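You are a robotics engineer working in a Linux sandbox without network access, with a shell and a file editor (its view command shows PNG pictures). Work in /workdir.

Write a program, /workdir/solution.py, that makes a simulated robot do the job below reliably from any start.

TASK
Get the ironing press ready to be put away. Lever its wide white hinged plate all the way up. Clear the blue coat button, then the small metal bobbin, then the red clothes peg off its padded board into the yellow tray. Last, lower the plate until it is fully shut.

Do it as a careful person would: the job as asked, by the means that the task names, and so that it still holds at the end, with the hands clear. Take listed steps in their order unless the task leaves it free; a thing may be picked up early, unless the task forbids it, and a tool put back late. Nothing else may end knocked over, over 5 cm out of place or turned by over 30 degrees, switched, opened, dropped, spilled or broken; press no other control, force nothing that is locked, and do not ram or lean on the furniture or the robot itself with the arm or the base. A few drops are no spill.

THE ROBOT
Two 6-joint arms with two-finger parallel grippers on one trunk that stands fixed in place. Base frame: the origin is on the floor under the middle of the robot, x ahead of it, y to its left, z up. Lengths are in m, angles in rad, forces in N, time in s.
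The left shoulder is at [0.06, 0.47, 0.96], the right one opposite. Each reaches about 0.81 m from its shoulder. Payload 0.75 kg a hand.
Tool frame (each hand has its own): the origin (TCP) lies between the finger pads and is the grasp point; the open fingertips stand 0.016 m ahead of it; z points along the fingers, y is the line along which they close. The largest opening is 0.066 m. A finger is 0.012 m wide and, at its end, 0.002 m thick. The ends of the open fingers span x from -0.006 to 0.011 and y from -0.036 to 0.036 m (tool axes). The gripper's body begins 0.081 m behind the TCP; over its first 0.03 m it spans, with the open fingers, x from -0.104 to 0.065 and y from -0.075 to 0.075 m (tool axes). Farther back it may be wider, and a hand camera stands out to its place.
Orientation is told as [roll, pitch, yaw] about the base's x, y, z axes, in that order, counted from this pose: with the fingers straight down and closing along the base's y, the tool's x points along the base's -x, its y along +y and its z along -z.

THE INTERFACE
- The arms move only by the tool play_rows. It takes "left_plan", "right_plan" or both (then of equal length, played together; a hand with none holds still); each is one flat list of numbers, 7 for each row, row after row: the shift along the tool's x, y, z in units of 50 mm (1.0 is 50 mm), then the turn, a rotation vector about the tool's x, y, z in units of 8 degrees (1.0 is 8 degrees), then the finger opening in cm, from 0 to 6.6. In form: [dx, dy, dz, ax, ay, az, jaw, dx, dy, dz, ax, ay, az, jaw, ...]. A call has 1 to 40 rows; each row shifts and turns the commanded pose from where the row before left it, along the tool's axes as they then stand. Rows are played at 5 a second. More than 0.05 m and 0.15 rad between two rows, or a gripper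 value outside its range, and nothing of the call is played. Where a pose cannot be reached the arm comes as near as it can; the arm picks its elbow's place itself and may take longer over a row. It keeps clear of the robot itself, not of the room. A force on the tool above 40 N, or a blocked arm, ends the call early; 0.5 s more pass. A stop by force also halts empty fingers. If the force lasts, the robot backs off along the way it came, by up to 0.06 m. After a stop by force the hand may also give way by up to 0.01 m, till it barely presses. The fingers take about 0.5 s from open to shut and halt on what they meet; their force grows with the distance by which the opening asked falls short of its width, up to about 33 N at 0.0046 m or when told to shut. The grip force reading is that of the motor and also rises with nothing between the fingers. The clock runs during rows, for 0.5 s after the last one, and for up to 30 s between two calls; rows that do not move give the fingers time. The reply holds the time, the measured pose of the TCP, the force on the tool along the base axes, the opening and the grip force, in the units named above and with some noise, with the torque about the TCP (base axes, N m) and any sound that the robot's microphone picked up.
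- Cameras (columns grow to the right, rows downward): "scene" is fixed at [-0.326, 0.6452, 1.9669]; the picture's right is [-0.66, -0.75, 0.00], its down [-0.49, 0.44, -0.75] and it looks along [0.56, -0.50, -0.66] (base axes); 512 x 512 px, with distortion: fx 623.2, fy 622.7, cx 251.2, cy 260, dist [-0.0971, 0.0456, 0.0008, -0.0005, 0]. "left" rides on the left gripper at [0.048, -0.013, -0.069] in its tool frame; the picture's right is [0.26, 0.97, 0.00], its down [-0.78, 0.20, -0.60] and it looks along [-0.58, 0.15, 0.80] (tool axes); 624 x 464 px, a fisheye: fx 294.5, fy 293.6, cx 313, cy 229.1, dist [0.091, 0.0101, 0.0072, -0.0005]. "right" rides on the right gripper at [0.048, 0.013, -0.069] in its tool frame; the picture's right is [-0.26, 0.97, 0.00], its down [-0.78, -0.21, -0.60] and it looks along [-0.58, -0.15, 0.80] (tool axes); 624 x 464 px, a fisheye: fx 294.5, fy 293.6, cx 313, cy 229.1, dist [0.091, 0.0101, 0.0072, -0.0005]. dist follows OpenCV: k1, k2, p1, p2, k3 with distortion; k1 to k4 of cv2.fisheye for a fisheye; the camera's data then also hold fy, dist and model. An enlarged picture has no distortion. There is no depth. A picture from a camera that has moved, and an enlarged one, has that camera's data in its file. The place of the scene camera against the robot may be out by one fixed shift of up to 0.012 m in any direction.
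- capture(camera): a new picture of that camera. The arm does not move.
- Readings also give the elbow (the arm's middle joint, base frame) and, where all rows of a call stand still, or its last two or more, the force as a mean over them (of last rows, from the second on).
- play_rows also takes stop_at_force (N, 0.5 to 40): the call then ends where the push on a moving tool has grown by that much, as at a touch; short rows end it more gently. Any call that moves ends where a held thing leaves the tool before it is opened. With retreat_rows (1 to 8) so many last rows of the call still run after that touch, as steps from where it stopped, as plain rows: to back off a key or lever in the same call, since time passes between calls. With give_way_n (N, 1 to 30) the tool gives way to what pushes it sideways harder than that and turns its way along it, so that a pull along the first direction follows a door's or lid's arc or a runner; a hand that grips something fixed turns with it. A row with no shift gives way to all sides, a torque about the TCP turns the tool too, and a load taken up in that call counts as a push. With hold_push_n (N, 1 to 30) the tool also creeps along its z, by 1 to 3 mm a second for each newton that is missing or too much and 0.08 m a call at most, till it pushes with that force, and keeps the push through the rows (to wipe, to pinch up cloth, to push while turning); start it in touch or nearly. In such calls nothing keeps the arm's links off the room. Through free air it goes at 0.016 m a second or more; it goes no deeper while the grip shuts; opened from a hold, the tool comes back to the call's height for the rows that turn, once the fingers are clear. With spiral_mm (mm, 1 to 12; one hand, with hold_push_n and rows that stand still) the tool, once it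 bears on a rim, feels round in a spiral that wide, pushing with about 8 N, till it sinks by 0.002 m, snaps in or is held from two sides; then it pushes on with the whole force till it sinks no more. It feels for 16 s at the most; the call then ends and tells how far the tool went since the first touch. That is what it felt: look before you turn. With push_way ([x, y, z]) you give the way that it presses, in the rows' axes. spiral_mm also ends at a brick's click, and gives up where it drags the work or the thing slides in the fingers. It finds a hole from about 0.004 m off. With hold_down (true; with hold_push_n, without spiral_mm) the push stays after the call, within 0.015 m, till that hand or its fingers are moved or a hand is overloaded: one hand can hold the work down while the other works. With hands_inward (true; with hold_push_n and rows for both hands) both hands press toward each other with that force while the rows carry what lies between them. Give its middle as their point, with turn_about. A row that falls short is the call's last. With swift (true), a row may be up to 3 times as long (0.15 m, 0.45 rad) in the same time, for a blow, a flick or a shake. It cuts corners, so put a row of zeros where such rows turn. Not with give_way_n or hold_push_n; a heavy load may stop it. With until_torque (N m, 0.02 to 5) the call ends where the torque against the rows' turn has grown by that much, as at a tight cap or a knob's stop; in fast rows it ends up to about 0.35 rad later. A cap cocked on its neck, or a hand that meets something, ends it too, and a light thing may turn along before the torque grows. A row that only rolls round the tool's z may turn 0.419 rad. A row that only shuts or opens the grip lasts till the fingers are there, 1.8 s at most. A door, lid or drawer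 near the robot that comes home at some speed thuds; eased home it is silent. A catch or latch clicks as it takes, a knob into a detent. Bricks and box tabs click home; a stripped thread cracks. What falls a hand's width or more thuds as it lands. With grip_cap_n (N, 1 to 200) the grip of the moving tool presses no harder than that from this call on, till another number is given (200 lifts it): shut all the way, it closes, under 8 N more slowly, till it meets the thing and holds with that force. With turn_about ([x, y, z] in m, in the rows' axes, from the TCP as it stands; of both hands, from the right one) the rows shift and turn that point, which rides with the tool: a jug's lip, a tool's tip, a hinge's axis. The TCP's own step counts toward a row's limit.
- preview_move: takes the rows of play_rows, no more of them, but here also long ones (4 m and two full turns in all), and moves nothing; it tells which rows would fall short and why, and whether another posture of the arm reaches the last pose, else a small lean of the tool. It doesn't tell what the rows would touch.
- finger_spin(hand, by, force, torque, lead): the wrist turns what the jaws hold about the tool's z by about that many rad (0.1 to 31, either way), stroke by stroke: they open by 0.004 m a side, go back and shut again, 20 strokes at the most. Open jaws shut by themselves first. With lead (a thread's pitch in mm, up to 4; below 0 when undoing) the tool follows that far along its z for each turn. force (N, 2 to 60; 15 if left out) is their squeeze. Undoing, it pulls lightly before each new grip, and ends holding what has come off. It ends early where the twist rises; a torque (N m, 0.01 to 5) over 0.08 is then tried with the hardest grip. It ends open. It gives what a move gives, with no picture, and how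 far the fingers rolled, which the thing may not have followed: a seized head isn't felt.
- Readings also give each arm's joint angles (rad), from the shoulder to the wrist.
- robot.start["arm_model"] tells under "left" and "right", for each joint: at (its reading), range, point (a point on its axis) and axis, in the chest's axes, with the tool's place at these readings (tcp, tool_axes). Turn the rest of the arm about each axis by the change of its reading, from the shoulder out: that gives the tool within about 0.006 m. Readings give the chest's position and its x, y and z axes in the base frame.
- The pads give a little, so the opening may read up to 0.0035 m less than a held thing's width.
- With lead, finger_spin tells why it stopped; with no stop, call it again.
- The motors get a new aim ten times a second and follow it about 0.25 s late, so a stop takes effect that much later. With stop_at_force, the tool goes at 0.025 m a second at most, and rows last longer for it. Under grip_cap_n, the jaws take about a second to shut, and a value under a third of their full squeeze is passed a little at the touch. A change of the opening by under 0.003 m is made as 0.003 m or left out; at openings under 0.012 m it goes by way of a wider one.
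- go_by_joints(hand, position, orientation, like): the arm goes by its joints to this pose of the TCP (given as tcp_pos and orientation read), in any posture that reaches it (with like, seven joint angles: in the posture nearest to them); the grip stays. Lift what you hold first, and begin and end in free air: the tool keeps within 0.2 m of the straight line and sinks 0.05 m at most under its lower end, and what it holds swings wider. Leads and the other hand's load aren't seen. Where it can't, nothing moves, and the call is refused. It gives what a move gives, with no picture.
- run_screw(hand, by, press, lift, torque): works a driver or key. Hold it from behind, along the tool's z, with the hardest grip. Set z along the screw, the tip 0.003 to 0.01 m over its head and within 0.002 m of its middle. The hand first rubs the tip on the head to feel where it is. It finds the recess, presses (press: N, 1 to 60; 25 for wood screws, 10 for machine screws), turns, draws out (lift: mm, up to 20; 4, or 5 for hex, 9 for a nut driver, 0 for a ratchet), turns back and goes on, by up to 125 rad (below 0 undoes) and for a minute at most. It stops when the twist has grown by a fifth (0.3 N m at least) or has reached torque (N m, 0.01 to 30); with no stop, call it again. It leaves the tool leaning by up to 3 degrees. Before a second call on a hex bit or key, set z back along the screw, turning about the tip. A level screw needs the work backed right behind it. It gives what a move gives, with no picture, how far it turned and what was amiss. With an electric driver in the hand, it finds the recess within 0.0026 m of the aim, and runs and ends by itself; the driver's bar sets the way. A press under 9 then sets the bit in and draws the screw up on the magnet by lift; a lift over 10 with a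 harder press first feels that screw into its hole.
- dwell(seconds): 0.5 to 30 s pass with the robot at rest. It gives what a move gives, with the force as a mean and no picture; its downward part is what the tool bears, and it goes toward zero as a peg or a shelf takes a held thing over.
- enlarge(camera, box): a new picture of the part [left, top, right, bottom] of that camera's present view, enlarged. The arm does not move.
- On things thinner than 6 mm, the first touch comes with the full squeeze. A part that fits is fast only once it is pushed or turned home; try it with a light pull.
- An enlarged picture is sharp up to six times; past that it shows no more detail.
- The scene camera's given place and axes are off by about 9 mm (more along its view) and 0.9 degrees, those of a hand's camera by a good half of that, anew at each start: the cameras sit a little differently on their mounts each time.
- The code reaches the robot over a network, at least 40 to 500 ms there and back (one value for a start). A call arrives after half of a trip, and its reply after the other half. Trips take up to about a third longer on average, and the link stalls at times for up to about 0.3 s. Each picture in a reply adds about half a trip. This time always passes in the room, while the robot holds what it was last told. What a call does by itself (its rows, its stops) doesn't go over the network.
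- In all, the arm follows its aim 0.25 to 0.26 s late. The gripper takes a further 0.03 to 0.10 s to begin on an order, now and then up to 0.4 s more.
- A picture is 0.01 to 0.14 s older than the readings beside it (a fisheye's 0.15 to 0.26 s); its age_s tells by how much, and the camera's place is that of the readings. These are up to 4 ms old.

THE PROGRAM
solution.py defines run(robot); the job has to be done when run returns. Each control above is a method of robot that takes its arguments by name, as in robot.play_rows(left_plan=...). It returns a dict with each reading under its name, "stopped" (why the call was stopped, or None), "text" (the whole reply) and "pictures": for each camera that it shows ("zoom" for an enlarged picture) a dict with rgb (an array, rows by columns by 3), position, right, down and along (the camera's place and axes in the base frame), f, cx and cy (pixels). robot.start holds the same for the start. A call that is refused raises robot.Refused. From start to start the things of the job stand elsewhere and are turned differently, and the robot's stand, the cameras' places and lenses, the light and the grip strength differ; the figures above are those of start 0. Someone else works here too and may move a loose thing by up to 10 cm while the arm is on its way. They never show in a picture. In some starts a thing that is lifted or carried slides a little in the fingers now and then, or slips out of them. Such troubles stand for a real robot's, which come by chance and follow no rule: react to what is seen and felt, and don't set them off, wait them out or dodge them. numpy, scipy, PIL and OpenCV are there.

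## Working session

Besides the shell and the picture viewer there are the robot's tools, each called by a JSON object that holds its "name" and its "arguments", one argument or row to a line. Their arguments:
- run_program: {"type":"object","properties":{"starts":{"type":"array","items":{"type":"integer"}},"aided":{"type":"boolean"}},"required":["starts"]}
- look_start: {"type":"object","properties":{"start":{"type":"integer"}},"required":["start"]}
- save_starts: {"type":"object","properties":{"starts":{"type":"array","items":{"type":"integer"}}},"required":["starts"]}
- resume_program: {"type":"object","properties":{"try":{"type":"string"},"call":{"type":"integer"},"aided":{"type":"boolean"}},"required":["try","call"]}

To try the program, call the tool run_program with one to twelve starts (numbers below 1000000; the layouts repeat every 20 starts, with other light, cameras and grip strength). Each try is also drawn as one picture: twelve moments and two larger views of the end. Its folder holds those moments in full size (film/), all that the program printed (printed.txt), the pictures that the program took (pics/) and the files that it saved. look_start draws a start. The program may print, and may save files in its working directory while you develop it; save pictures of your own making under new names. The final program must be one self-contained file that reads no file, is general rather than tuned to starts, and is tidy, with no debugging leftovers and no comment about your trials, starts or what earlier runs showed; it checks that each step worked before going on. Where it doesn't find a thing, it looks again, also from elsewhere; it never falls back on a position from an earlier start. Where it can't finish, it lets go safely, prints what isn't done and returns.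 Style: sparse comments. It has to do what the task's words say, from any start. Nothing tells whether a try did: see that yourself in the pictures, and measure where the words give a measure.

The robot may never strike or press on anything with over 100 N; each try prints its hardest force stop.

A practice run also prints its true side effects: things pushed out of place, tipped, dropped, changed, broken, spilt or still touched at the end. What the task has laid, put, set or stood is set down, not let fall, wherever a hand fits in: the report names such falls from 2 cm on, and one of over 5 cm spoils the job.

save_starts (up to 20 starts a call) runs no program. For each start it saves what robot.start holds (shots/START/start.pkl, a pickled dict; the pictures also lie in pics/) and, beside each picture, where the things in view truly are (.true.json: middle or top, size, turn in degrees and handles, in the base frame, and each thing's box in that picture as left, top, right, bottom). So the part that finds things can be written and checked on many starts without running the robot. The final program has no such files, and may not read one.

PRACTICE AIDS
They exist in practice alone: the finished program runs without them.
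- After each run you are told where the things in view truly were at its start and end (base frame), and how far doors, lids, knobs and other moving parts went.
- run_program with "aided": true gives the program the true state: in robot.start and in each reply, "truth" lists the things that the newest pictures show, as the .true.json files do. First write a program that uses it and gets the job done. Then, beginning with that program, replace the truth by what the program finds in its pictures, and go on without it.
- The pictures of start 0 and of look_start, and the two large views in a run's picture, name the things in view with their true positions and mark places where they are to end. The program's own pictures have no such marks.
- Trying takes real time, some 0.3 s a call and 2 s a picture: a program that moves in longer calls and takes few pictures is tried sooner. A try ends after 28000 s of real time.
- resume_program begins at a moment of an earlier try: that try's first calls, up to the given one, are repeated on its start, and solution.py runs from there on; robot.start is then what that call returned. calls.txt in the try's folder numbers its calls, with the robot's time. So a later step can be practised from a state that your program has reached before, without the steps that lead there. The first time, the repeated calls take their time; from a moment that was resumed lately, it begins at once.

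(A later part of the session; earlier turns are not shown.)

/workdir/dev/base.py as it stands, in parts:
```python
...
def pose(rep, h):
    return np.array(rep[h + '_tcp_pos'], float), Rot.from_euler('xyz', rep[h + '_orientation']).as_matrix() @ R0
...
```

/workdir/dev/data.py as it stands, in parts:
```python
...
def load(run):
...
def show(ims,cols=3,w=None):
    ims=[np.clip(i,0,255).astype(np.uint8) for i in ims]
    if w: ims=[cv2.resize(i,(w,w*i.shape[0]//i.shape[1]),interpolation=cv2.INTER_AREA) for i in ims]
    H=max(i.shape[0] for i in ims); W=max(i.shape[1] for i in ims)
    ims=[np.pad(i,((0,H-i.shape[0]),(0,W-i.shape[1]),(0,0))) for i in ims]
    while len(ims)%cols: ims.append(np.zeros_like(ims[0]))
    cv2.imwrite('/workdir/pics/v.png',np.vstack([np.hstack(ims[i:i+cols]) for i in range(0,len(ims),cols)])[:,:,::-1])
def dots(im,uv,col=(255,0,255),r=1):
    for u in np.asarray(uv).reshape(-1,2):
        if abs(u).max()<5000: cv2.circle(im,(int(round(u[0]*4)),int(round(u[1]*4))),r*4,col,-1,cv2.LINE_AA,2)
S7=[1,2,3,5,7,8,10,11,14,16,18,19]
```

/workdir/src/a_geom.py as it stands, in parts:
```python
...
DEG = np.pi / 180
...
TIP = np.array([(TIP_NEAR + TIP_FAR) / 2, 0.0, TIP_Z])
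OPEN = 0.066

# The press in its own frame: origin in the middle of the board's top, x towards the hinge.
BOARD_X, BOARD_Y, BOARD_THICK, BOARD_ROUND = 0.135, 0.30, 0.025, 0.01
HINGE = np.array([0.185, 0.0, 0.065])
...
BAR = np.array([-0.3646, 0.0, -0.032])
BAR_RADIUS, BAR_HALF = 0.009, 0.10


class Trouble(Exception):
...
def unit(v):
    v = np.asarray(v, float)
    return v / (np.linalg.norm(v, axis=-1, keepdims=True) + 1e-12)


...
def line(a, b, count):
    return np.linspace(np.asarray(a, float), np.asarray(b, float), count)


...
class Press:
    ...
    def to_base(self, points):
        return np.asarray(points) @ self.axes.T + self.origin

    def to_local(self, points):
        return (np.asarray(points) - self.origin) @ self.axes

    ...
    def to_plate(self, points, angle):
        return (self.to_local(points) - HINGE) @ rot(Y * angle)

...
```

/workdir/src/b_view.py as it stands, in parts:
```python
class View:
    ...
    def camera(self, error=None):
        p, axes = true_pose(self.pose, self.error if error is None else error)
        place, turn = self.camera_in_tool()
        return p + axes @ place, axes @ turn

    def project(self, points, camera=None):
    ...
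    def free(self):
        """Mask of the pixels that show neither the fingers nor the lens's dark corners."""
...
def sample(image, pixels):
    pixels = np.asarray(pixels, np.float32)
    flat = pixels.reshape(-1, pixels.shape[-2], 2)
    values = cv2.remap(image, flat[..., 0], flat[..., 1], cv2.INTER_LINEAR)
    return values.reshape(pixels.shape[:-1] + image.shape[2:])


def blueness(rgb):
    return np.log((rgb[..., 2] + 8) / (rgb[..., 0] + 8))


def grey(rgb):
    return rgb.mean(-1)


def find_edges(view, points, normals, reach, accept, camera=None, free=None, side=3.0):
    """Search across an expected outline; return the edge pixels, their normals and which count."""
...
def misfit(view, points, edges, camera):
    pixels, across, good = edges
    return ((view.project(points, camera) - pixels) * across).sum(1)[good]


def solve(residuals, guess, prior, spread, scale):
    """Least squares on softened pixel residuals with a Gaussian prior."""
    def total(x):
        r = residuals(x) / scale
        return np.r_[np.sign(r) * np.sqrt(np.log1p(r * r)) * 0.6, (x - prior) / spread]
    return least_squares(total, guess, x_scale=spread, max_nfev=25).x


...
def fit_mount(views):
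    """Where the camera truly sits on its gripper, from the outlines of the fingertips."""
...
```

```bash
cd /workdir && cat dev/data.py dev/base.py dev/log.py dev/mont.py dev/e4.py; cat solution.py | head -80; ls runs dev
```

```text
import sys, glob, pickle, time; sys.path.insert(0,'/workdir/dev')
import os; os.system('cat /workdir/src/*.py > /workdir/dev/sol.py')
from sol import *
np.set_printoptions(precision=1, suppress=True, linewidth=200)
def load(run):
    run=glob.glob('/workdir/runs/'+run)[0]; out={}; last=None
    for f in sorted(glob.glob(run+'/rec*.pkl')):
        n,kw,r=pickle.load(open(f,'rb')); i=int(f[-7:-4])
        if 'left_tcp_pos' in r: last=r
        def mk(h,pic):
            v=View(pic,read_pose(last,h),last[h+'_width'],np.zeros(6),np.zeros(6)); v.hand=h; v.truth={t['name']:t for t in r.get('truth',[])}; v.rep=last; return v
        if n=='start':
            out['start']=r
            for h in ('left','right'):
                if h in r['pictures']: out[h]=mk(h,r['pictures'][h])
        elif n in('capture','enlarge') and kw['camera']!='scene': out[i]=mk(kw['camera'],list(r['pictures'].values())[0])
    return out
def show(ims,cols=3,w=None):
    ims=[np.clip(i,0,255).astype(np.uint8) for i in ims]
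    if w: ims=[cv2.resize(i,(w,w*i.shape[0]//i.shape[1]),interpolation=cv2.INTER_AREA) for i in ims]
    H=max(i.shape[0] for i in ims); W=max(i.shape[1] for i in ims)
    ims=[np.pad(i,((0,H-i.shape[0]),(0,W-i.shape[1]),(0,0))) for i in ims]
    while len(ims)%cols: ims.append(np.zeros_like(ims[0]))
    cv2.imwrite('/workdir/pics/v.png',np.vstack([np.hstack(ims[i:i+cols]) for i in range(0,len(ims),cols)])[:,:,::-1])
def dots(im,uv,col=(255,0,255),r=1):
    for u in np.asarray(uv).reshape(-1,2):
        if abs(u).max()<5000: cv2.circle(im,(int(round(u[0]*4)),int(round(u[1]*4))),r*4,col,-1,cv2.LINE_AA,2)
S7=[1,2,3,5,7,8,10,11,14,16,18,19]
import numpy as np, cv2, pickle, time
from scipy.spatial.transform import Rotation as Rot
R0 = np.diag([-1., 1., -1.])
def unit(v):
    v = np.asarray(v, float); return v / np.linalg.norm(v, axis=-1, keepdims=True)
def rot(v): return Rot.from_rotvec(v).as_matrix()
def rvec(R): return Rot.from_matrix(R).as_rotvec()
def pose(rep, h):
    return np.array(rep[h + '_tcp_pos'], float), Rot.from_euler('xyz', rep[h + '_orientation']).as_matrix() @ R0
def euler(R): return Rot.from_matrix(R @ R0).as_euler('xyz')
def tool(az, tilt, spin=0.):
    return rot([0, 0, az]) @ rot([0, -tilt, 0]) @ R0 @ rot([0, 0, spin])
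def campose(p):
    R = np.array([p['right'], p['down'], p['along']], float).T
    u, s, vt = np.linalg.svd(R)
    return np.array(p['position'], float), u @ vt
def project_cam(p, X):
    X = np.atleast_2d(X); fy = p.get('fy', p['f']); k = p.get('dist', None)
    if p.get('model') == 'fisheye':
        r = np.hypot(X[:, 0], X[:, 1]) + 1e-12; th = np.arctan2(r, X[:, 2]); t2 = th * th
        d = th * (1 + t2 * (k[0] + t2 * (k[1] + t2 * (k[2] + t2 * k[3])))) / r
        x, y = X[:, 0] * d, X[:, 1] * d
    else:
        x, y = X[:, 0] / X[:, 2], X[:, 1] / X[:, 2]
        if k is not None and len(k) == 5:
            r2 = x * x + y * y; g = 1 + r2 * (k[0] + r2 * (k[1] + r2 * k[4]))
            x, y = x * g + 2 * k[2] * x * y + k[3] * (r2 + 2 * x * x), y * g + k[2] * (r2 + 2 * y * y) + 2 * k[3] * x * y
    return np.stack([p['f'] * x + p['cx'], fy * y + p['cy']], 1)
def rays_cam(p, uv):
    uv = np.atleast_2d(uv).astype(float); fy = p.get('fy', p['f']); k = p.get('dist', None)
    x, y = (uv[:, 0] - p['cx']) / p['f'], (uv[:, 1] - p['cy']) / fy
    if p.get('model') == 'fisheye':
        d = np.hypot(x, y) + 1e-12; th = d.copy()
        for _ in range(12):
            t2 = th * th
            th = d / (1 + t2 * (k[0] + t2 * (k[1] + t2 * (k[2] + t2 * k[3])))) * .6 + th * .4
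        return np.stack([x / d * np.sin(th), y / d * np.sin(th), np.cos(th)], 1)
    if k is not None and len(k) == 5:
        q = cv2.undistortPoints(np.stack([x, y], 1)[:, None], np.eye(3), np.array(k, float))[:, 0]; x, y = q.T
    return unit(np.stack([x, y, np.ones_like(x)], 1))
def project(p, X, cp=None):
    c, R = cp or campose(p)
    return project_cam(p, (np.atleast_2d(X) - c) @ R)
class Kin:
    def __init__(s, start, h):
        m = start['arm_model'][h]; idx = [0, 1, 3, 4, 5, 6]; s.idx = idx
        c = np.array(start['chest position'])
        s.q0 = np.array(m['at'])[idx]; s.rng = np.array(m['range'])[idx]
        s.pt = np.array(m['point'])[idx] + c; s.ax = unit(np.array(m['axis'])[idx])
        s.p0 = np.array(m['tcp']) + c; s.R0 = np.array(m['tool_axes']).T
    def fk(s, q, full=False):
        R = np.eye(3); t = np.zeros(3); pts = []; axs = []
        for i in range(6):
            pts.append(R @ s.pt[i] + t); axs.append(R @ s.ax[i])
            Ri = rot(s.ax[i] * (q[i] - s.q0[i])); t = t + R @ (s.pt[i] - Ri @ s.pt[i]); R = R @ Ri
        p = R @ s.p0 + t
        return (p, R @ s.R0, np.array(pts), np.array(axs)) if full else (p, R @ s.R0)
    def jac(s, q):
        p, R, pts, axs = s.fk(q, True)
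        return np.vstack([np.cross(axs, p - pts).T, axs.T])
    def ik(s, p, R, q=None):
        q = s.q0.copy() if q is None else np.array(q, float)
        for _ in range(100):
            pp, RR = s.fk(q); e = np.r_[p - pp, .2 * rvec(R @ RR.T)]
            if np.linalg.norm(e) < 1e-5: break
            J = s.jac(q); J[3:] *= .2
            d = J.T @ np.linalg.solve(J @ J.T + 1e-4 * np.eye(6), e)
            q = np.clip(q + d * min(1, .3 / np.abs(d).max()), s.rng[:, 0], s.rng[:, 1])
        return q, np.linalg.norm(e)
def rows_between(p, R, way, jaw, step=0.03, turn=0.1):
    out = []
    for p1, R1 in way:
        w = rvec(R.T @ R1); n = max(1, int(np.ceil(max(np.linalg.norm(p1 - p) / step, np.linalg.norm(w) / turn))))
        d = (p1 - p) / n
        for i in range(n):
            out.append(list(R.T @ d / 0.05) + list(np.degrees(w / n) / 8) + [jaw]); R = R @ rot(w / n)
        p, R = p1, R1
    return out
def flat(rows): return [float(x) for r in rows for x in r]
class Log:
    def __init__(s, robot):
        s.r = robot; s.start = robot.start; s.Refused = robot.Refused; s.n = 0; s.save('start', {}, robot.start)
    def save(s, name, kw, rep):
        pickle.dump((name, kw, rep), open('rec%03d.pkl' % s.n, 'wb')); s.n += 1
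    def __getattr__(s, name):
        def call(**kw):
            rep = getattr(s.r, name)(**kw); s.save(name, kw, rep); return rep
        return call
import sys, pickle, numpy as np, cv2, glob
run=glob.glob('runs/%s*'%sys.argv[1])[0]; ids=[int(a) for a in sys.argv[2].split(',')]
cols=int(sys.argv[3]) if len(sys.argv)>3 else 3; w=int(sys.argv[4]) if len(sys.argv)>4 else 468
ims=[]
for i in ids:
    n,kw,r=pickle.load(open(f'{run}/rec{i:03d}.pkl','rb'))
    for c,p in r['pictures'].items():
        im=np.zeros((w*464//624,w,3),np.uint8); s=min(w/p['rgb'].shape[1],im.shape[0]/p['rgb'].shape[0])
        a=cv2.resize(p['rgb'],None,fx=s,fy=s,interpolation=cv2.INTER_AREA)[:im.shape[0],:w]; im[:a.shape[0],:a.shape[1]]=a
        cv2.putText(im,f'{i} {c}',(5,18),0,0.6,(255,255,0),2); ims.append(im)
while len(ims)%cols: ims.append(np.zeros_like(ims[0]))
cv2.imwrite('pics/v.png',np.vstack([np.hstack(ims[i:i+cols]) for i in range(0,len(ims),cols)])[:,:,::-1])
np.set_printoptions(precision=0, suppress=True, linewidth=200)
D = np.radians
def hp(piv, th, dy, al, psi, back=0., sg=-1):
    a = D(th - 5); p = np.array(piv) + [-.366 * np.cos(a), dy, .366 * np.sin(a)]
    al = D(al); c = np.array([np.sin(al), 0, np.cos(al)]); r = np.array([np.cos(al), 0, -np.sin(al)])
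    z = np.cos(D(psi)) * r + np.sin(D(psi)) * np.array([0, 1, 0]); y = sg * c
    return p - back * z, np.array([np.cross(y, z), y, z]).T
def run(robot):
    robot = Log(robot); rep = robot.start
    T = {t['name']: t for t in rep['truth']}
    piv = np.array(T['ironing press plate']['pivot'])
    cmd = {h: pose(rep, h) for h in ('left', 'right')}; jaws = {'left': 6.6, 'right': 6.6}
    def go(h, way, jaw=None, hold=0, step=.03, **kw):
        if jaw is not None: jaws[h] = jaw
        jaw = jaws[h]
        rows = rows_between(*cmd[h], way, jaw, step) + [[0] * 6 + [jaw]] * hold
        rep = robot.play_rows(**{h + '_plan': flat(rows)}, **kw)
        cmd[h] = way[-1]; p, R = pose(rep, h)
        ang = [t['now'] for t in rep['truth'] if t['name'] == 'ironing press plate']
        F = np.array(rep[h + '_contact_force'])
        print(robot.n - 1, 'err', (p - cmd[h][0]) * 1000, np.degrees(rvec(R @ cmd[h][1].T)), 'F', F, round(np.linalg.norm(F)), 'w', rep[h + '_width'], 'STOP' if rep['stopped'] else '', 'REACH' if 'out of reach' in rep['text'] else '', ang, np.round(rep[h + '_joint angles'], 2)[[1, 3, 4, 5]].tolist())
        if rep['stopped'] or 'out of reach' in rep['text']: cmd[h] = p, R
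        return rep, ang[0]
    dy = -.06
    go('right', [(np.array([0.25, -0.2, 1.2]), tool(D(35), D(30)))])
    for name, f in (('const', lambda t: (12, 28)), ('swing', lambda t: (42 - 32 * t, 10 + 22 * t))):
        print(name)
        P = lambda th, back=0: hp(piv, th, dy, *f(np.clip((th - 25) / 35, 0, 1)), back)
        if name == 'const':
            go('right', [P(25, .08)], jaw=5); go('right', [P(25)], step=.01)
            go('right', [cmd['right']], jaw=0, hold=5, grip_cap_n=15)
        else: go('right', [P(25)], step=.01)
        th = 25
        while th < 66:
            rep, ang = go('right', [P(t) for t in th + np.arange(1, 7) * .7]); th += 4.2
            if rep['stopped']: break
        th = ang
        while th > 26:
            n = max(th - 12, 22); rep, ang = go('right', [P(t) for t in np.linspace(th, n, 13)[1:]]); th = n
import numpy as np, cv2, pickle, time
from scipy.spatial.transform import Rotation as Rot
R0 = np.diag([-1., 1., -1.])
def unit(v):
    v = np.asarray(v, float); return v / np.linalg.norm(v, axis=-1, keepdims=True)
def rot(v): return Rot.from_rotvec(v).as_matrix()
def rvec(R): return Rot.from_matrix(R).as_rotvec()
def pose(rep, h):
    return np.array(rep[h + '_tcp_pos'], float), Rot.from_euler('xyz', rep[h + '_orientation']).as_matrix() @ R0
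def euler(R): return Rot.from_matrix(R @ R0).as_euler('xyz')
def tool(az, tilt, spin=0.):
    return rot([0, 0, az]) @ rot([0, -tilt, 0]) @ R0 @ rot([0, 0, spin])
def campose(p):
    R = np.array([p['right'], p['down'], p['along']], float).T
    u, s, vt = np.linalg.svd(R)
    return np.array(p['position'], float), u @ vt
def project_cam(p, X):
    X = np.atleast_2d(X); fy = p.get('fy', p['f']); k = p.get('dist', None)
    if p.get('model') == 'fisheye':
        r = np.hypot(X[:, 0], X[:, 1]) + 1e-12; th = np.arctan2(r, X[:, 2]); t2 = th * th
        d = th * (1 + t2 * (k[0] + t2 * (k[1] + t2 * (k[2] + t2 * k[3])))) / r
        x, y = X[:, 0] * d, X[:, 1] * d
    else:
        x, y = X[:, 0] / X[:, 2], X[:, 1] / X[:, 2]
        if k is not None and len(k) == 5:
            r2 = x * x + y * y; g = 1 + r2 * (k[0] + r2 * (k[1] + r2 * k[4]))
            x, y = x * g + 2 * k[2] * x * y + k[3] * (r2 + 2 * x * x), y * g + k[2] * (r2 + 2 * y * y) + 2 * k[3] * x * y
    return np.stack([p['f'] * x + p['cx'], fy * y + p['cy']], 1)
def rays_cam(p, uv):
    uv = np.atleast_2d(uv).astype(float); fy = p.get('fy', p['f']); k = p.get('dist', None)
    x, y = (uv[:, 0] - p['cx']) / p['f'], (uv[:, 1] - p['cy']) / fy
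    if p.get('model') == 'fisheye':
        d = np.hypot(x, y) + 1e-12; th = d.copy()
        for _ in range(12):
            t2 = th * th
            th = d / (1 + t2 * (k[0] + t2 * (k[1] + t2 * (k[2] + t2 * k[3])))) * .6 + th * .4
        return np.stack([x / d * np.sin(th), y / d * np.sin(th), np.cos(th)], 1)
    if k is not None and len(k) == 5:
        q = cv2.undistortPoints(np.stack([x, y], 1)[:, None], np.eye(3), np.array(k, float))[:, 0]; x, y = q.T
    return unit(np.stack([x, y, np.ones_like(x)], 1))
def project(p, X, cp=None):
    c, R = cp or campose(p)
    return project_cam(p, (np.atleast_2d(X) - c) @ R)
class Kin:
    def __init__(s, start, h):
        m = start['arm_model'][h]; idx = [0, 1, 3, 4, 5, 6]; s.idx = idx
        c = np.array(start['chest position'])
        s.q0 = np.array(m['at'])[idx]; s.rng = np.array(m['range'])[idx]
        s.pt = np.array(m['point'])[idx] + c; s.ax = unit(np.array(m['axis'])[idx])
        s.p0 = np.array(m['tcp']) + c; s.R0 = np.array(m['tool_axes']).T
    def fk(s, q, full=False):
        R = np.eye(3); t = np.zeros(3); pts = []; axs = []
        for i in range(6):
            pts.append(R @ s.pt[i] + t); axs.append(R @ s.ax[i])
            Ri = rot(s.ax[i] * (q[i] - s.q0[i])); t = t + R @ (s.pt[i] - Ri @ s.pt[i]); R = R @ Ri
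        p = R @ s.p0 + t
        return (p, R @ s.R0, np.array(pts), np.array(axs)) if full else (p, R @ s.R0)
    def jac(s, q):
        p, R, pts, axs = s.fk(q, True)
        return np.vstack([np.cross(axs, p - pts).T, axs.T])
    def ik(s, p, R, q=None):
        q = s.q0.copy() if q is None else np.array(q, float)
        for _ in range(100):
            pp, RR = s.fk(q); e = np.r_[p - pp, .2 * rvec(R @ RR.T)]
            if np.linalg.norm(e) < 1e-5: break
            J = s.jac(q); J[3:] *= .2
            d = J.T @ np.linalg.solve(J @ J.T + 1e-4 * np.eye(6), e)
            q = np.clip(q + d * min(1, .3 / np.abs(d).max()), s.rng[:, 0], s.rng[:, 1])
        return q, np.linalg.norm(e)
def rows_between(p, R, way, jaw, step=0.03, turn=0.1):
    out = []
    for p1, R1 in way:
        w = rvec(R.T @ R1); n = max(1, int(np.ceil(max(np.linalg.norm(p1 - p) / step, np.linalg.norm(w) / turn))))
        d = (p1 - p) / n
        for i in range(n):
            out.append(list(R.T @ d / 0.05) + list(np.degrees(w / n) / 8) + [jaw]); R = R @ rot(w / n)
        p, R = p1, R1
    return out
def flat(rows): return [float(x) for r in rows for x in r]
class Log:
dev:
E_003.pkl
base.py
build.sh
data.py
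e1.py
e2.py
e3.py
e4.py
e5.py
e6.py
fit1.py
log.py
mont.py
sol.py
t1.py
t2.py
t3.py
t4.py
t5.py
t6.py
t7.py
t8.py

runs:
002_start0
003_start0
004_start0
005_start0
006_start0
007_start1
007_start10
007_start11
007_start14
007_start16
007_start18
007_start19
007_start2
007_start3
007_start5
007_start7
007_start8
```

```bash
cd /workdir && cat > dev/t9.py <<'E'
from data import *
ims=[]
for s in (1,5,10):
    d=load('007_start%d'%s)
    ims+= [d[3].rgb,d[4].rgb]
show(ims,2)
for k,v in d[3].truth.items(): print(v)
E
cd dev && python t9.py
```

```text
{'name': 'ironing press plate', 'centre': [0.59, 0.01, 0.998], 'handles': [[0.416, 0.01, 1.075]], 'moves': 'turns', 'axis': [0.0, 1.0, 0.0], 'pivot': [0.76, 0.01, 0.95], 'now': 25.0, 'shut_open': [0.0, 60.0]}
{'name': 'coat button', 'centre': [0.52, 0.03, 0.887], 'size': [0.022, 0.022, 0.004], 'yaw': 90.0, 'tilt': 0, 'foot_top_z': [0.885, 0.889]}
{'name': 'battery tray', 'centre': [0.39, 0.21, 0.811], 'size': [0.13, 0.1, 0.022], 'yaw': 90.0, 'tilt': 0, 'foot_top_z': [0.8, 0.822]}
{'name': 'empty bobbin', 'centre': [0.51, 0.11, 0.891], 'size': [0.021, 0.021, 0.012], 'yaw': 90.0, 'tilt': 0, 'foot_top_z': [0.885, 0.897]}
{'name': 'clothes peg', 'centre': [0.495, 0.2, 0.89], 'size': [0.074, 0.014, 0.011], 'yaw': 90.0, 'tilt': 0, 'foot_top_z': [0.885, 0.896]}
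{'name': 'ironing press heat dial', 'centre': [0.477, 0.14, 0.834], 'handles': [[0.471, 0.14, 0.834]], 'moves': 'turns', 'axis': [1.0, 0.0, 0.0], 'pivot': [0.49, 0.14, 0.834], 'now': 0.0, 'shut_open': [0.0, 180.0]}
{'name': 'ironing press heating shoe', 'centre': [0.572, 0.01, 0.973], 'moves': 'turns', 'axis': [0.0, -1.0, 0.0], 'pivot': [0.576, 0.01, 0.982], 'now': 0.7, 'shut_open': [-2.0, 2.0]}
```

View /workdir/pics/v.png

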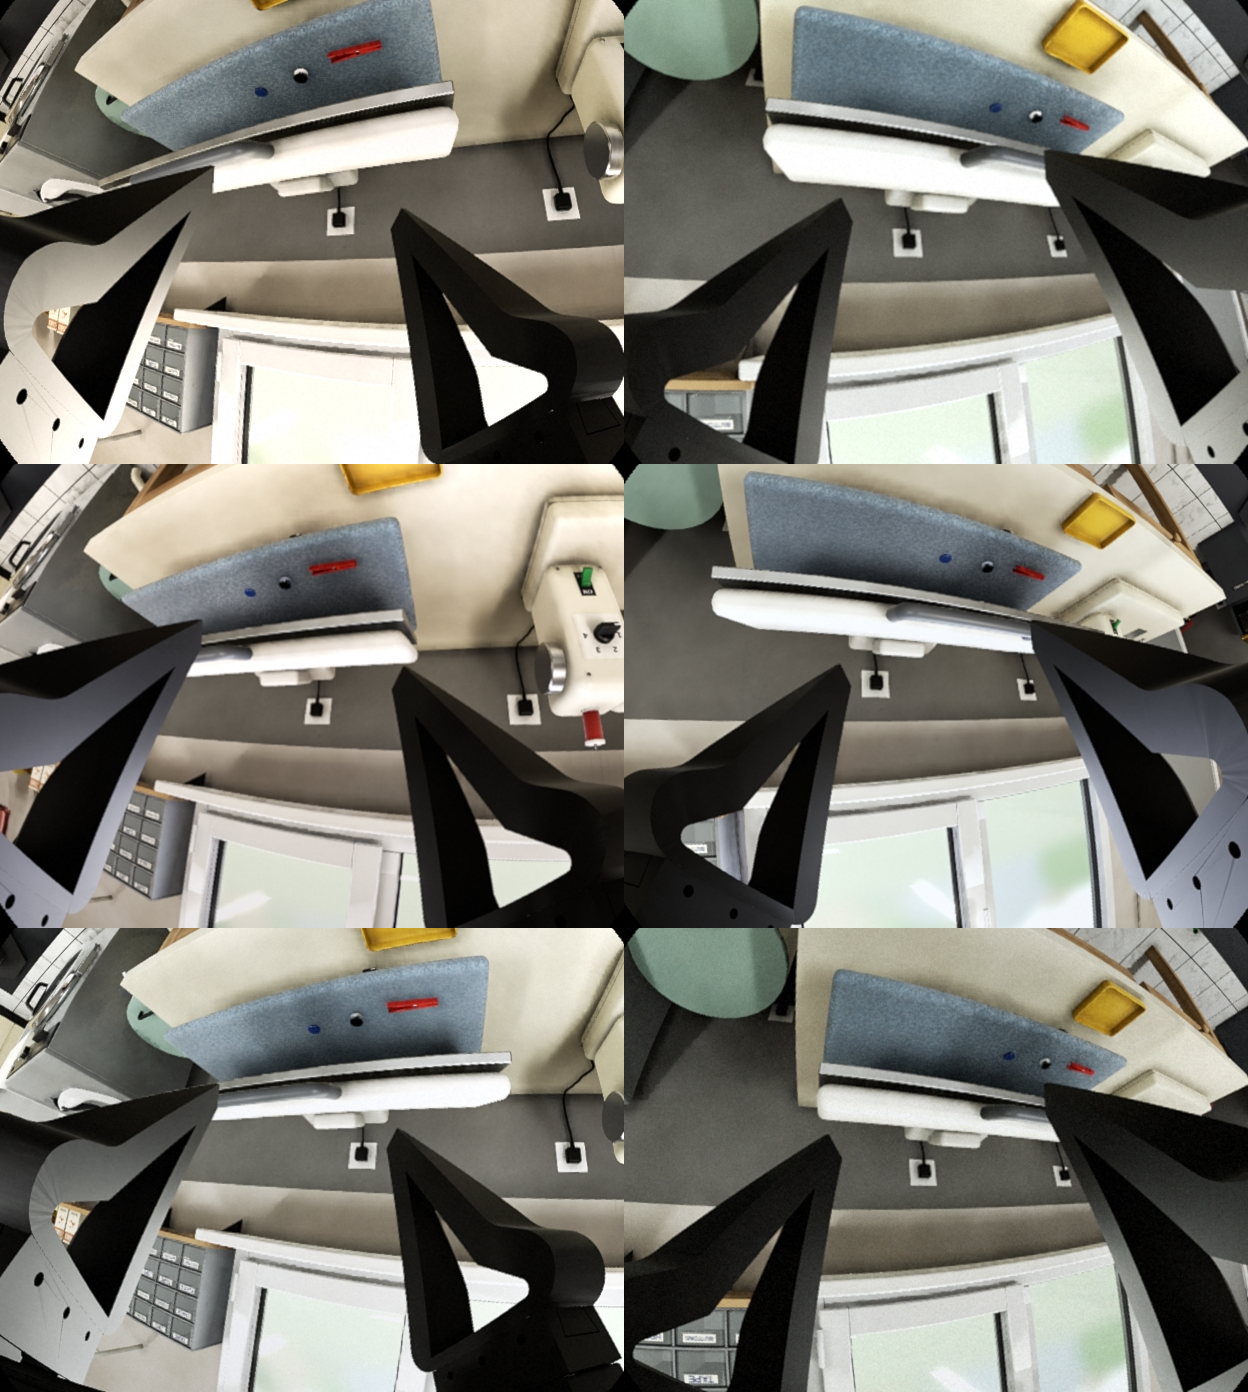

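```bash
cd /workdir && cat > dev/t9.py <<'E'
from data import *
d=load('006_start0'); e=load('003_start0')
show([d[2].rgb,d[3].rgb,d[5].rgb,d[6].rgb,e[66].rgb,e[67].rgb],2)
for k in (2,3,5,6): print(k,d[k].hand,d[k].pose[0]*1000)
for k in (66,67): print(k,e[k].hand,e[k].pose[0]*1000,e[k].truth.get('ironing press plate'))
E
cd dev && python t9.py
```

```text
2 right [ 358.  -421.3 1000.4]
3 right [ 358.  -421.3 1000.4]
5 right [ 360.9 -421.1  902.7]
6 right [ 360.9 -421.1  902.7]
66 right [399.7 -29.9 969.8] {'name': 'ironing press plate', 'centre': [0.584, 0.01, 0.937], 'handles': [[0.394, 0.01, 0.951]], 'moves': 'turns', 'axis': [0.0, 1.0, 0.0], 'pivot': [0.76, 0.01, 0.95], 'now': 5.2, 'shut_open': [0.0, 60.0]}
67 left [ 299.   350.  1097.1] {'name': 'ironing press plate', 'centre': [0.584, 0.01, 0.937], 'handles': [[0.394, 0.01, 0.951]], 'moves': 'turns', 'axis': [0.0, 1.0, 0.0], 'pivot': [0.76, 0.01, 0.95], 'now': 5.1, 'shut_open': [0.0, 60.0]}
```

View /workdir/pics/v.png

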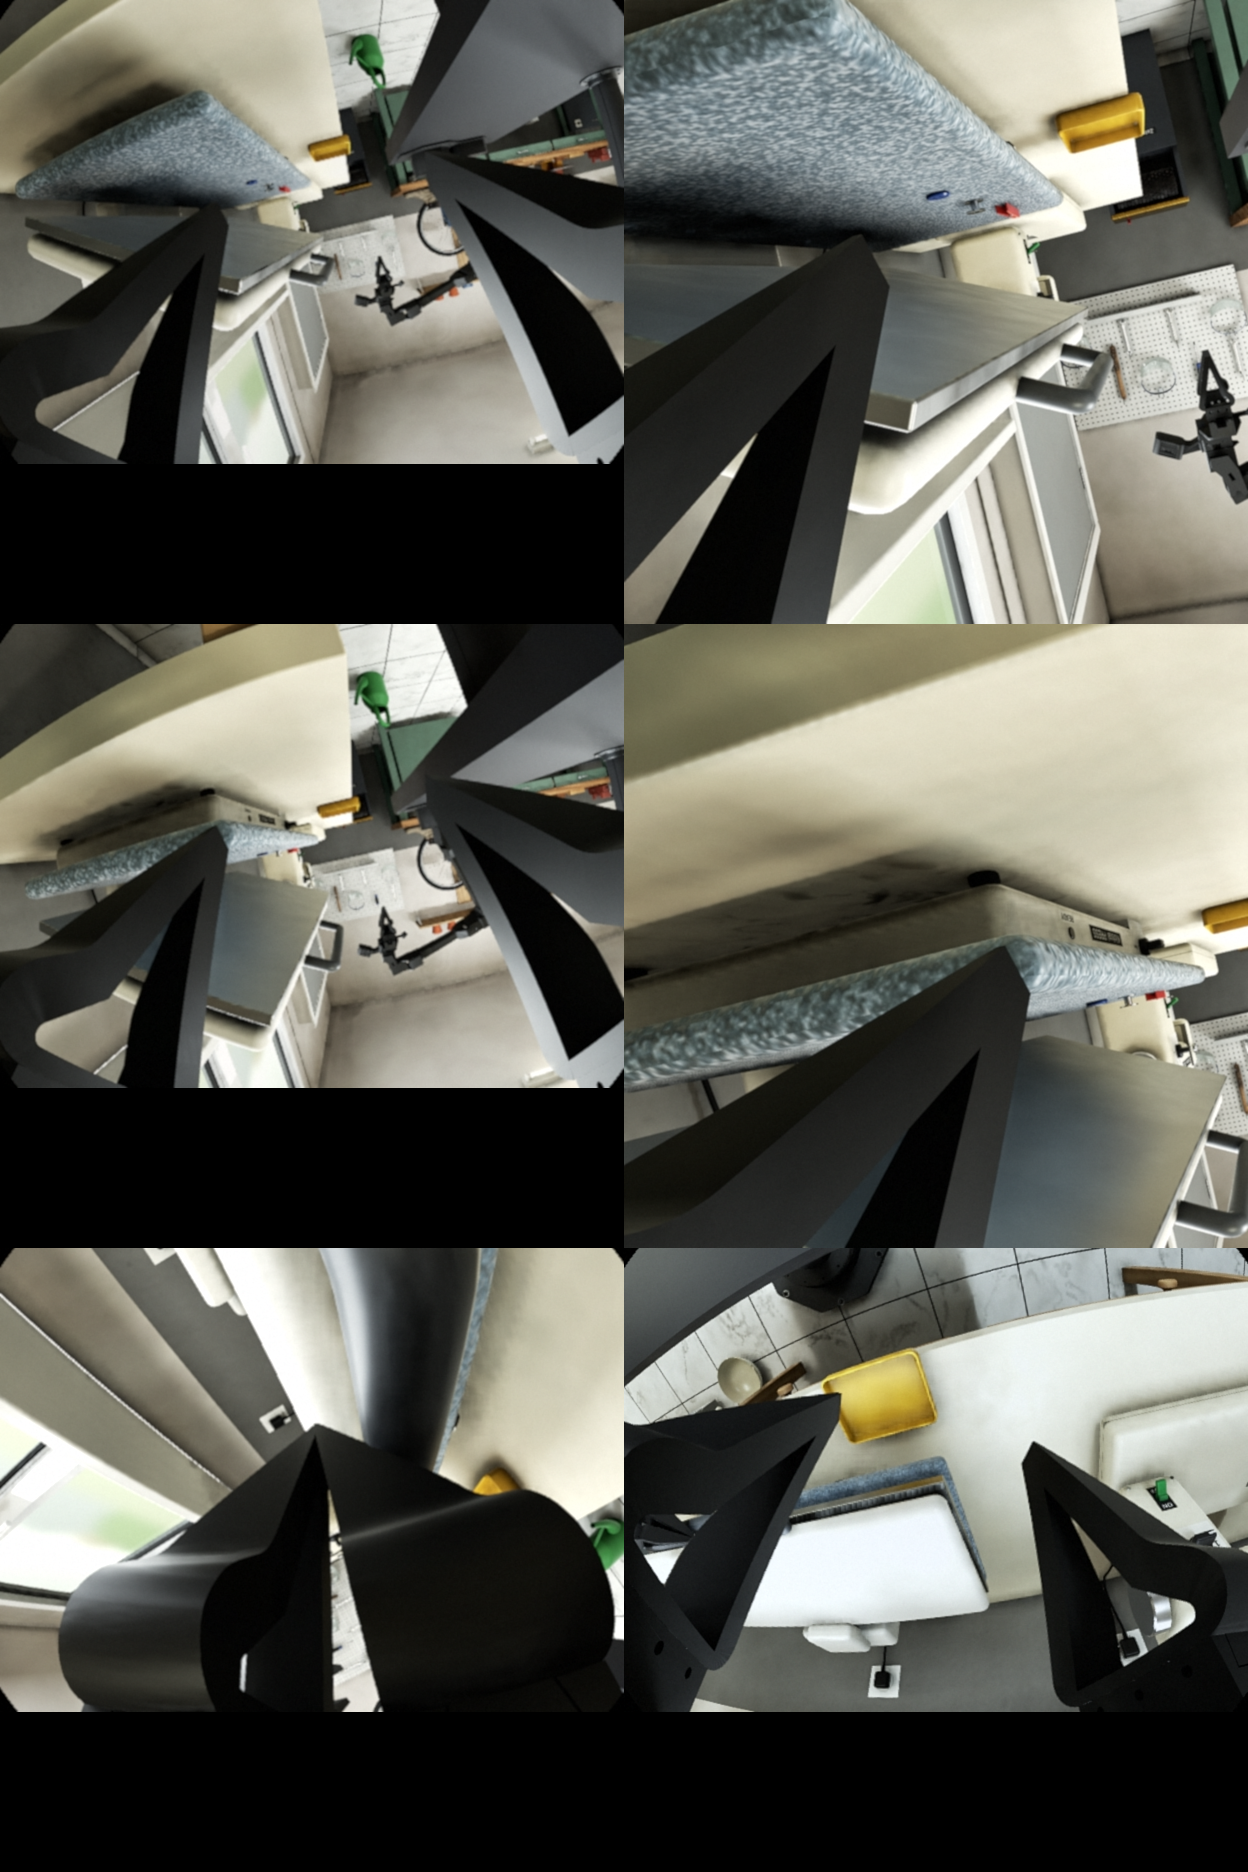

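```bash
cd /workdir && cat > src/c_press.py <<'E'
def search_press(views):
    """Coarse pose of the board: a bluish oblong with less blue before it and at both ends."""
    step = 0.006
    xs, ys = np.arange(0.1, 1.0, step), np.arange(-0.75, 0.75, step)
    grid = np.stack(np.meshgrid(xs, ys, indexing="ij"), -1)
    maps = [(view, np.dstack([np.clip(blueness(view.rgb), -0.25, 0.3), view.free()])) for view in views]
    u, v = np.meshgrid(np.arange(-30, 31) * step, np.arange(-66, 67) * step, indexing="ij")
    best = (0.0, None)
    for height in np.arange(0.74, 1.02, 0.02):
        points = np.dstack([grid, np.full(grid.shape[:2], height)])
        levels = [sample(layers, view.project(points)) for view, layers in maps]
        flat = sum(np.dstack([m[..., 0] * m[..., 1], m[..., 1]]) for m in levels)
        for yaw in np.arange(-24, 25, 6) * DEG:
            depth = u * np.cos(yaw) + v * np.sin(yaw) + BOARD_X
            side = v * np.cos(yaw) - u * np.sin(yaw)

            def mean(near, far, right, left):
                kernel = ((depth > near) & (depth < far) & (side > right) & (side < left)).astype(np.float32)
                sums = cv2.filter2D(flat, -1, kernel / kernel.sum(), borderType=cv2.BORDER_CONSTANT)
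                return np.where(sums[..., 1] > 0.25, sums[..., 0] / np.maximum(sums[..., 1], 0.25), np.nan)
            w = BOARD_Y
            steps = np.nan_to_num([mean(0, 0.04, -w, w) - mean(-0.05, -0.01, -w, w),
                                   mean(0, 0.1, -w, 0.04 - w) - mean(0, 0.1, -w - 0.04, -w),
                                   mean(0, 0.1, w - 0.04, w) - mean(0, 0.1, w, w + 0.04)])
            score = (steps.min(0) + steps[0] + steps.mean(0)) / 3
            i = np.unravel_index(score.argmax(), score.shape)
            if score[i] > best[0]:
                best = (score[i], Press(points[i], yaw))
    return best[1] if best[0] > 0.05 else None


def hidden_by_plate(press, eye, points):
    """Which points the shoe and its hood hide, or nearly hide, from the eye."""
    a, b = press.to_plate(eye, press.angle), press.to_plate(points, press.angle)
    along = np.where(abs(b - a) < 1e-9, 1e-9, b - a)
    low, high = (PLATE_LOW - 0.008 - a) / along, (PLATE_HIGH + 0.008 - a) / along
    enter, leave = np.minimum(low, high).max(-1), np.maximum(low, high).min(-1)
    return (enter < leave) & (enter < 1) & (leave > 0)


def board_outline(press, eye):
    """Points and normals of the rounded board's silhouette, in the press's frame."""
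    seen_from = press.to_local(eye)
    x, y = BOARD_X - BOARD_ROUND, BOARD_Y - BOARD_ROUND
    points, normals = [], []
    for a, b, out, count in (([-x, -y, 0], [-x, y, 0], -X, 60), ([-x, y, 0], [x, y, 0], Y, 40),
                             ([-x, -y, 0], [x, -y, 0], -Y, 40), ([x, -y, 0], [x, y, 0], X, 40)):
        core = line(a, b, count + 4)[2:-2] - BOARD_ROUND * Z
        if (seen_from - core[0]) @ out > BOARD_ROUND:
            core[:, 2] = BOARD_ROUND - BOARD_THICK
        normal = unit(np.cross(np.subtract(b, a), core - seen_from))
        normal *= np.sign(normal @ out)[:, None]
        points.append(core + BOARD_ROUND * normal)
        normals.append(normal)
    points, normals = np.concatenate(points), np.concatenate(normals)
    seen = ~hidden_by_plate(press, eye, press.to_base(points))
    return points[seen], normals[seen]


def leaves_board(inside, outside):
    return (blueness(inside) - blueness(outside) > 0.06) & (grey(outside) > 0.8 * grey(inside))


def board_edges(view, press, reach, free):
    points, normals = board_outline(press, view.camera()[0])
    return points, find_edges(view, press.to_base(points), normals @ press.axes.T, reach, leaves_board, free=free)


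def fit_press(views, press):
    """Fit the board's pose and each view's tool error; return the press and the edge points that agree."""
    masks = [view.free() for view in views]
    prior = np.concatenate([press.origin, [press.yaw]] + [view.error for view in views])
    spread = np.concatenate([[0.05, 0.05, 0.05, 0.2]] + [TOOL_ERROR] * len(views))
    x = prior
    for reach, scale in ((30, 8), (16, 3), (8, 1), (4, 0.6)):
        found = [board_edges(view, press, reach, mask) for view, mask in zip(views, masks)]

        def residuals(x):
            trial = Press(x[:3], x[3])
            return np.concatenate([misfit(view, trial.to_base(points), edges, view.camera(error))
                                   for view, (points, edges), error in zip(views, found, x[4:].reshape(-1, 6))])
        x = solve(residuals, x, prior, spread, scale)
        press = Press(x[:3], x[3], press.angle)
        for view, error in zip(views, x[4:].reshape(-1, 6)):
            view.error = error
    return press, np.sum(abs(residuals(x)) < 1)


E
python - <<'E'
s=open('src/a_geom.py').read()
s=s.replace("BAR_RADIUS, BAR_HALF = 0.009, 0.10\n","BAR_RADIUS, BAR_HALF = 0.009, 0.10\nPLATE_LOW, PLATE_HIGH = np.array([-0.33, -0.30, -0.065]), np.array([-0.04, 0.30, 0.005])\n")
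s=s.replace("OPEN = 0.066\n","OPEN = 0.066\nTOOL_ERROR = np.array([0.004, 0.004, 0.005, 1 * DEG, 1 * DEG, 4 * DEG])\n")
open('src/a_geom.py','w').write(s)
E
cat > dev/t9.py <<'E'
from data import *
out={}
for s in S7:
    d=load('007_start%d'%s); vs=[d[3],d[4]]
    for v in vs: v.mount=fit_mount([d[v.hand],v])[0]
    t=time.time(); p=search_press(vs); t1=time.time()
    tr=np.array(d[3].truth['ironing press plate']['pivot'])-HINGE
    p.angle=25*DEG
    q,n=fit_press(vs,p)
    print(s,(p.origin-tr)*1000,round(p.yaw/DEG),'|',(q.origin-tr)*1000,round(q.yaw/DEG,1),n,'L',np.r_[vs[0].error[:3]*1000,vs[0].error[3:]/DEG],'R',np.r_[vs[1].error[:3]*1000,vs[1].error[3:]/DEG],'%.1f %.1f'%(t1-t,time.time()-t1))
    out[s]=vs,q
pickle.dump(out,open('S7fit.pkl','wb'))
E
cd dev && python t9.py
```

```text
1 [-17.  10.  15.] 0 | [-14.1  11.4  -4.3] 2.6 158 L [ 2.1  2.5  1.9 -1.6 -0.1  1.6] R [-2.1 -2.5 -1.7 -0.   1.1 -3.5] 2.7 0.1
2 [  65.  -18. -105.] 0 | [ 52.4 -17.4 -87.4] -0.5 164 L [ 0.8 -0.4  0.8 -0.9  0.1 -0.7] R [-0.7  0.4 -1.   0.1  0.3  2.3] 2.8 0.1
3 [-13.  -2. -25.] 0 | [-13.3   9.2  -9.9] 2.6 167 L [ 1.1 -0.   1.  -0.7 -0.2 -0.7] R [-1.1 -0.1 -1.2 -0.3 -0.8  2.5] 2.8 0.1
5 [ -1.  -6. -25.] 0 | [ -2.2 -10.4 -15.9] -1.1 183 L [-1.5 -0.1 -1.8  0.2  1.   0.3] R [ 1.5  0.1  1.7  1.2 -1.9 -1.4] 2.8 0.1
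7 [19. -4. -5.] 0 | [ 13.8 -12.4   8.8] -2.5 178 L [-0.9  2.7 -4.9 -0.2  1.9 -0.6] R [ 0.9 -2.7  4.8  0.8 -0.8  2.6] 2.7 0.1
8 [  77.  -14. -125.] 0 | [ 47.9 -13.1 -76.3] -0.5 147 L [-0.  -0.3 -0.1 -0.5  0.3  0.7] R [ 0.2  0.2 -0.4  0.4  0.   1.7] 2.7 0.1
10 [-31.  14.  15.] 0 | [-20.9  18.7   3.1] 1.7 162 L [ 0.9 -0.1  0.8 -0.8 -0.3 -1.1] R [-1.   0.1 -0.6  0.3  0.7 -2.4] 2.8 0.1
11 [13. -6. -5.] 0 | [ 8.8 -9.6 -1.5] -1.5 178 L [ 0.5  0.6  0.4  0.  -0.4  0.3] R [-0.4 -0.6 -0.4 -0.3  0.3 -2.1] 2.7 0.1
14 [ 7. 18. -5.] 0 | [ 2.4 15.1 10.4] 0.3 167 L [-1.8 -1.  -1.6  1.6 -0.1 -2.6] R [ 1.9  1.   1.4  0.2 -0.4  1.1] 2.7 0.1
16 [-5. -8. 35.] 0 | [ 17.3 -12.7  -0.6] -1.3 175 L [-0.6  1.1 -0.4  0.3  0.3  5. ] R [ 0.4 -1.   0.8 -0.2  0.  -1.1] 2.7 0.1
18 [ 55.  10. -85.] 0 | [ 46.1  10.8 -66.4] 1.8 151 L [-0.8  1.2 -0.7 -0.2  0.8  4.1] R [ 0.9 -1.2  0.5  0.9  0.1 -3.2] 2.7 0.1
19 [ 19.  -2. -25.] 0 | [ 6.4 -2.4 -6.2] -0.6 169 L [ 0.2 -2.1  0.   1.  -0.6 -0.9] R [-0.1  2.1 -0.2 -1.1 -0.6  0.5] 2.7 0.1
```

```bash
cd /workdir/dev && cat > t9.py <<'E'
from data import *
out=pickle.load(open('S7fit.pkl','rb')); ims=[]
for s in (2,8,18,16):
    vs,q=out[s]
    for v in vs:
        im=v.rgb.astype(np.uint8).copy(); pts,(px,ac,g)=board_edges(v,q,4,v.free())
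        dots(im,v.project(q.to_base(pts)),(255,0,0)); dots(im,px[g],(0,255,0)); ims.append(im[:260])
show(ims,2)
E
python t9.py
```

```text
(no output)
```

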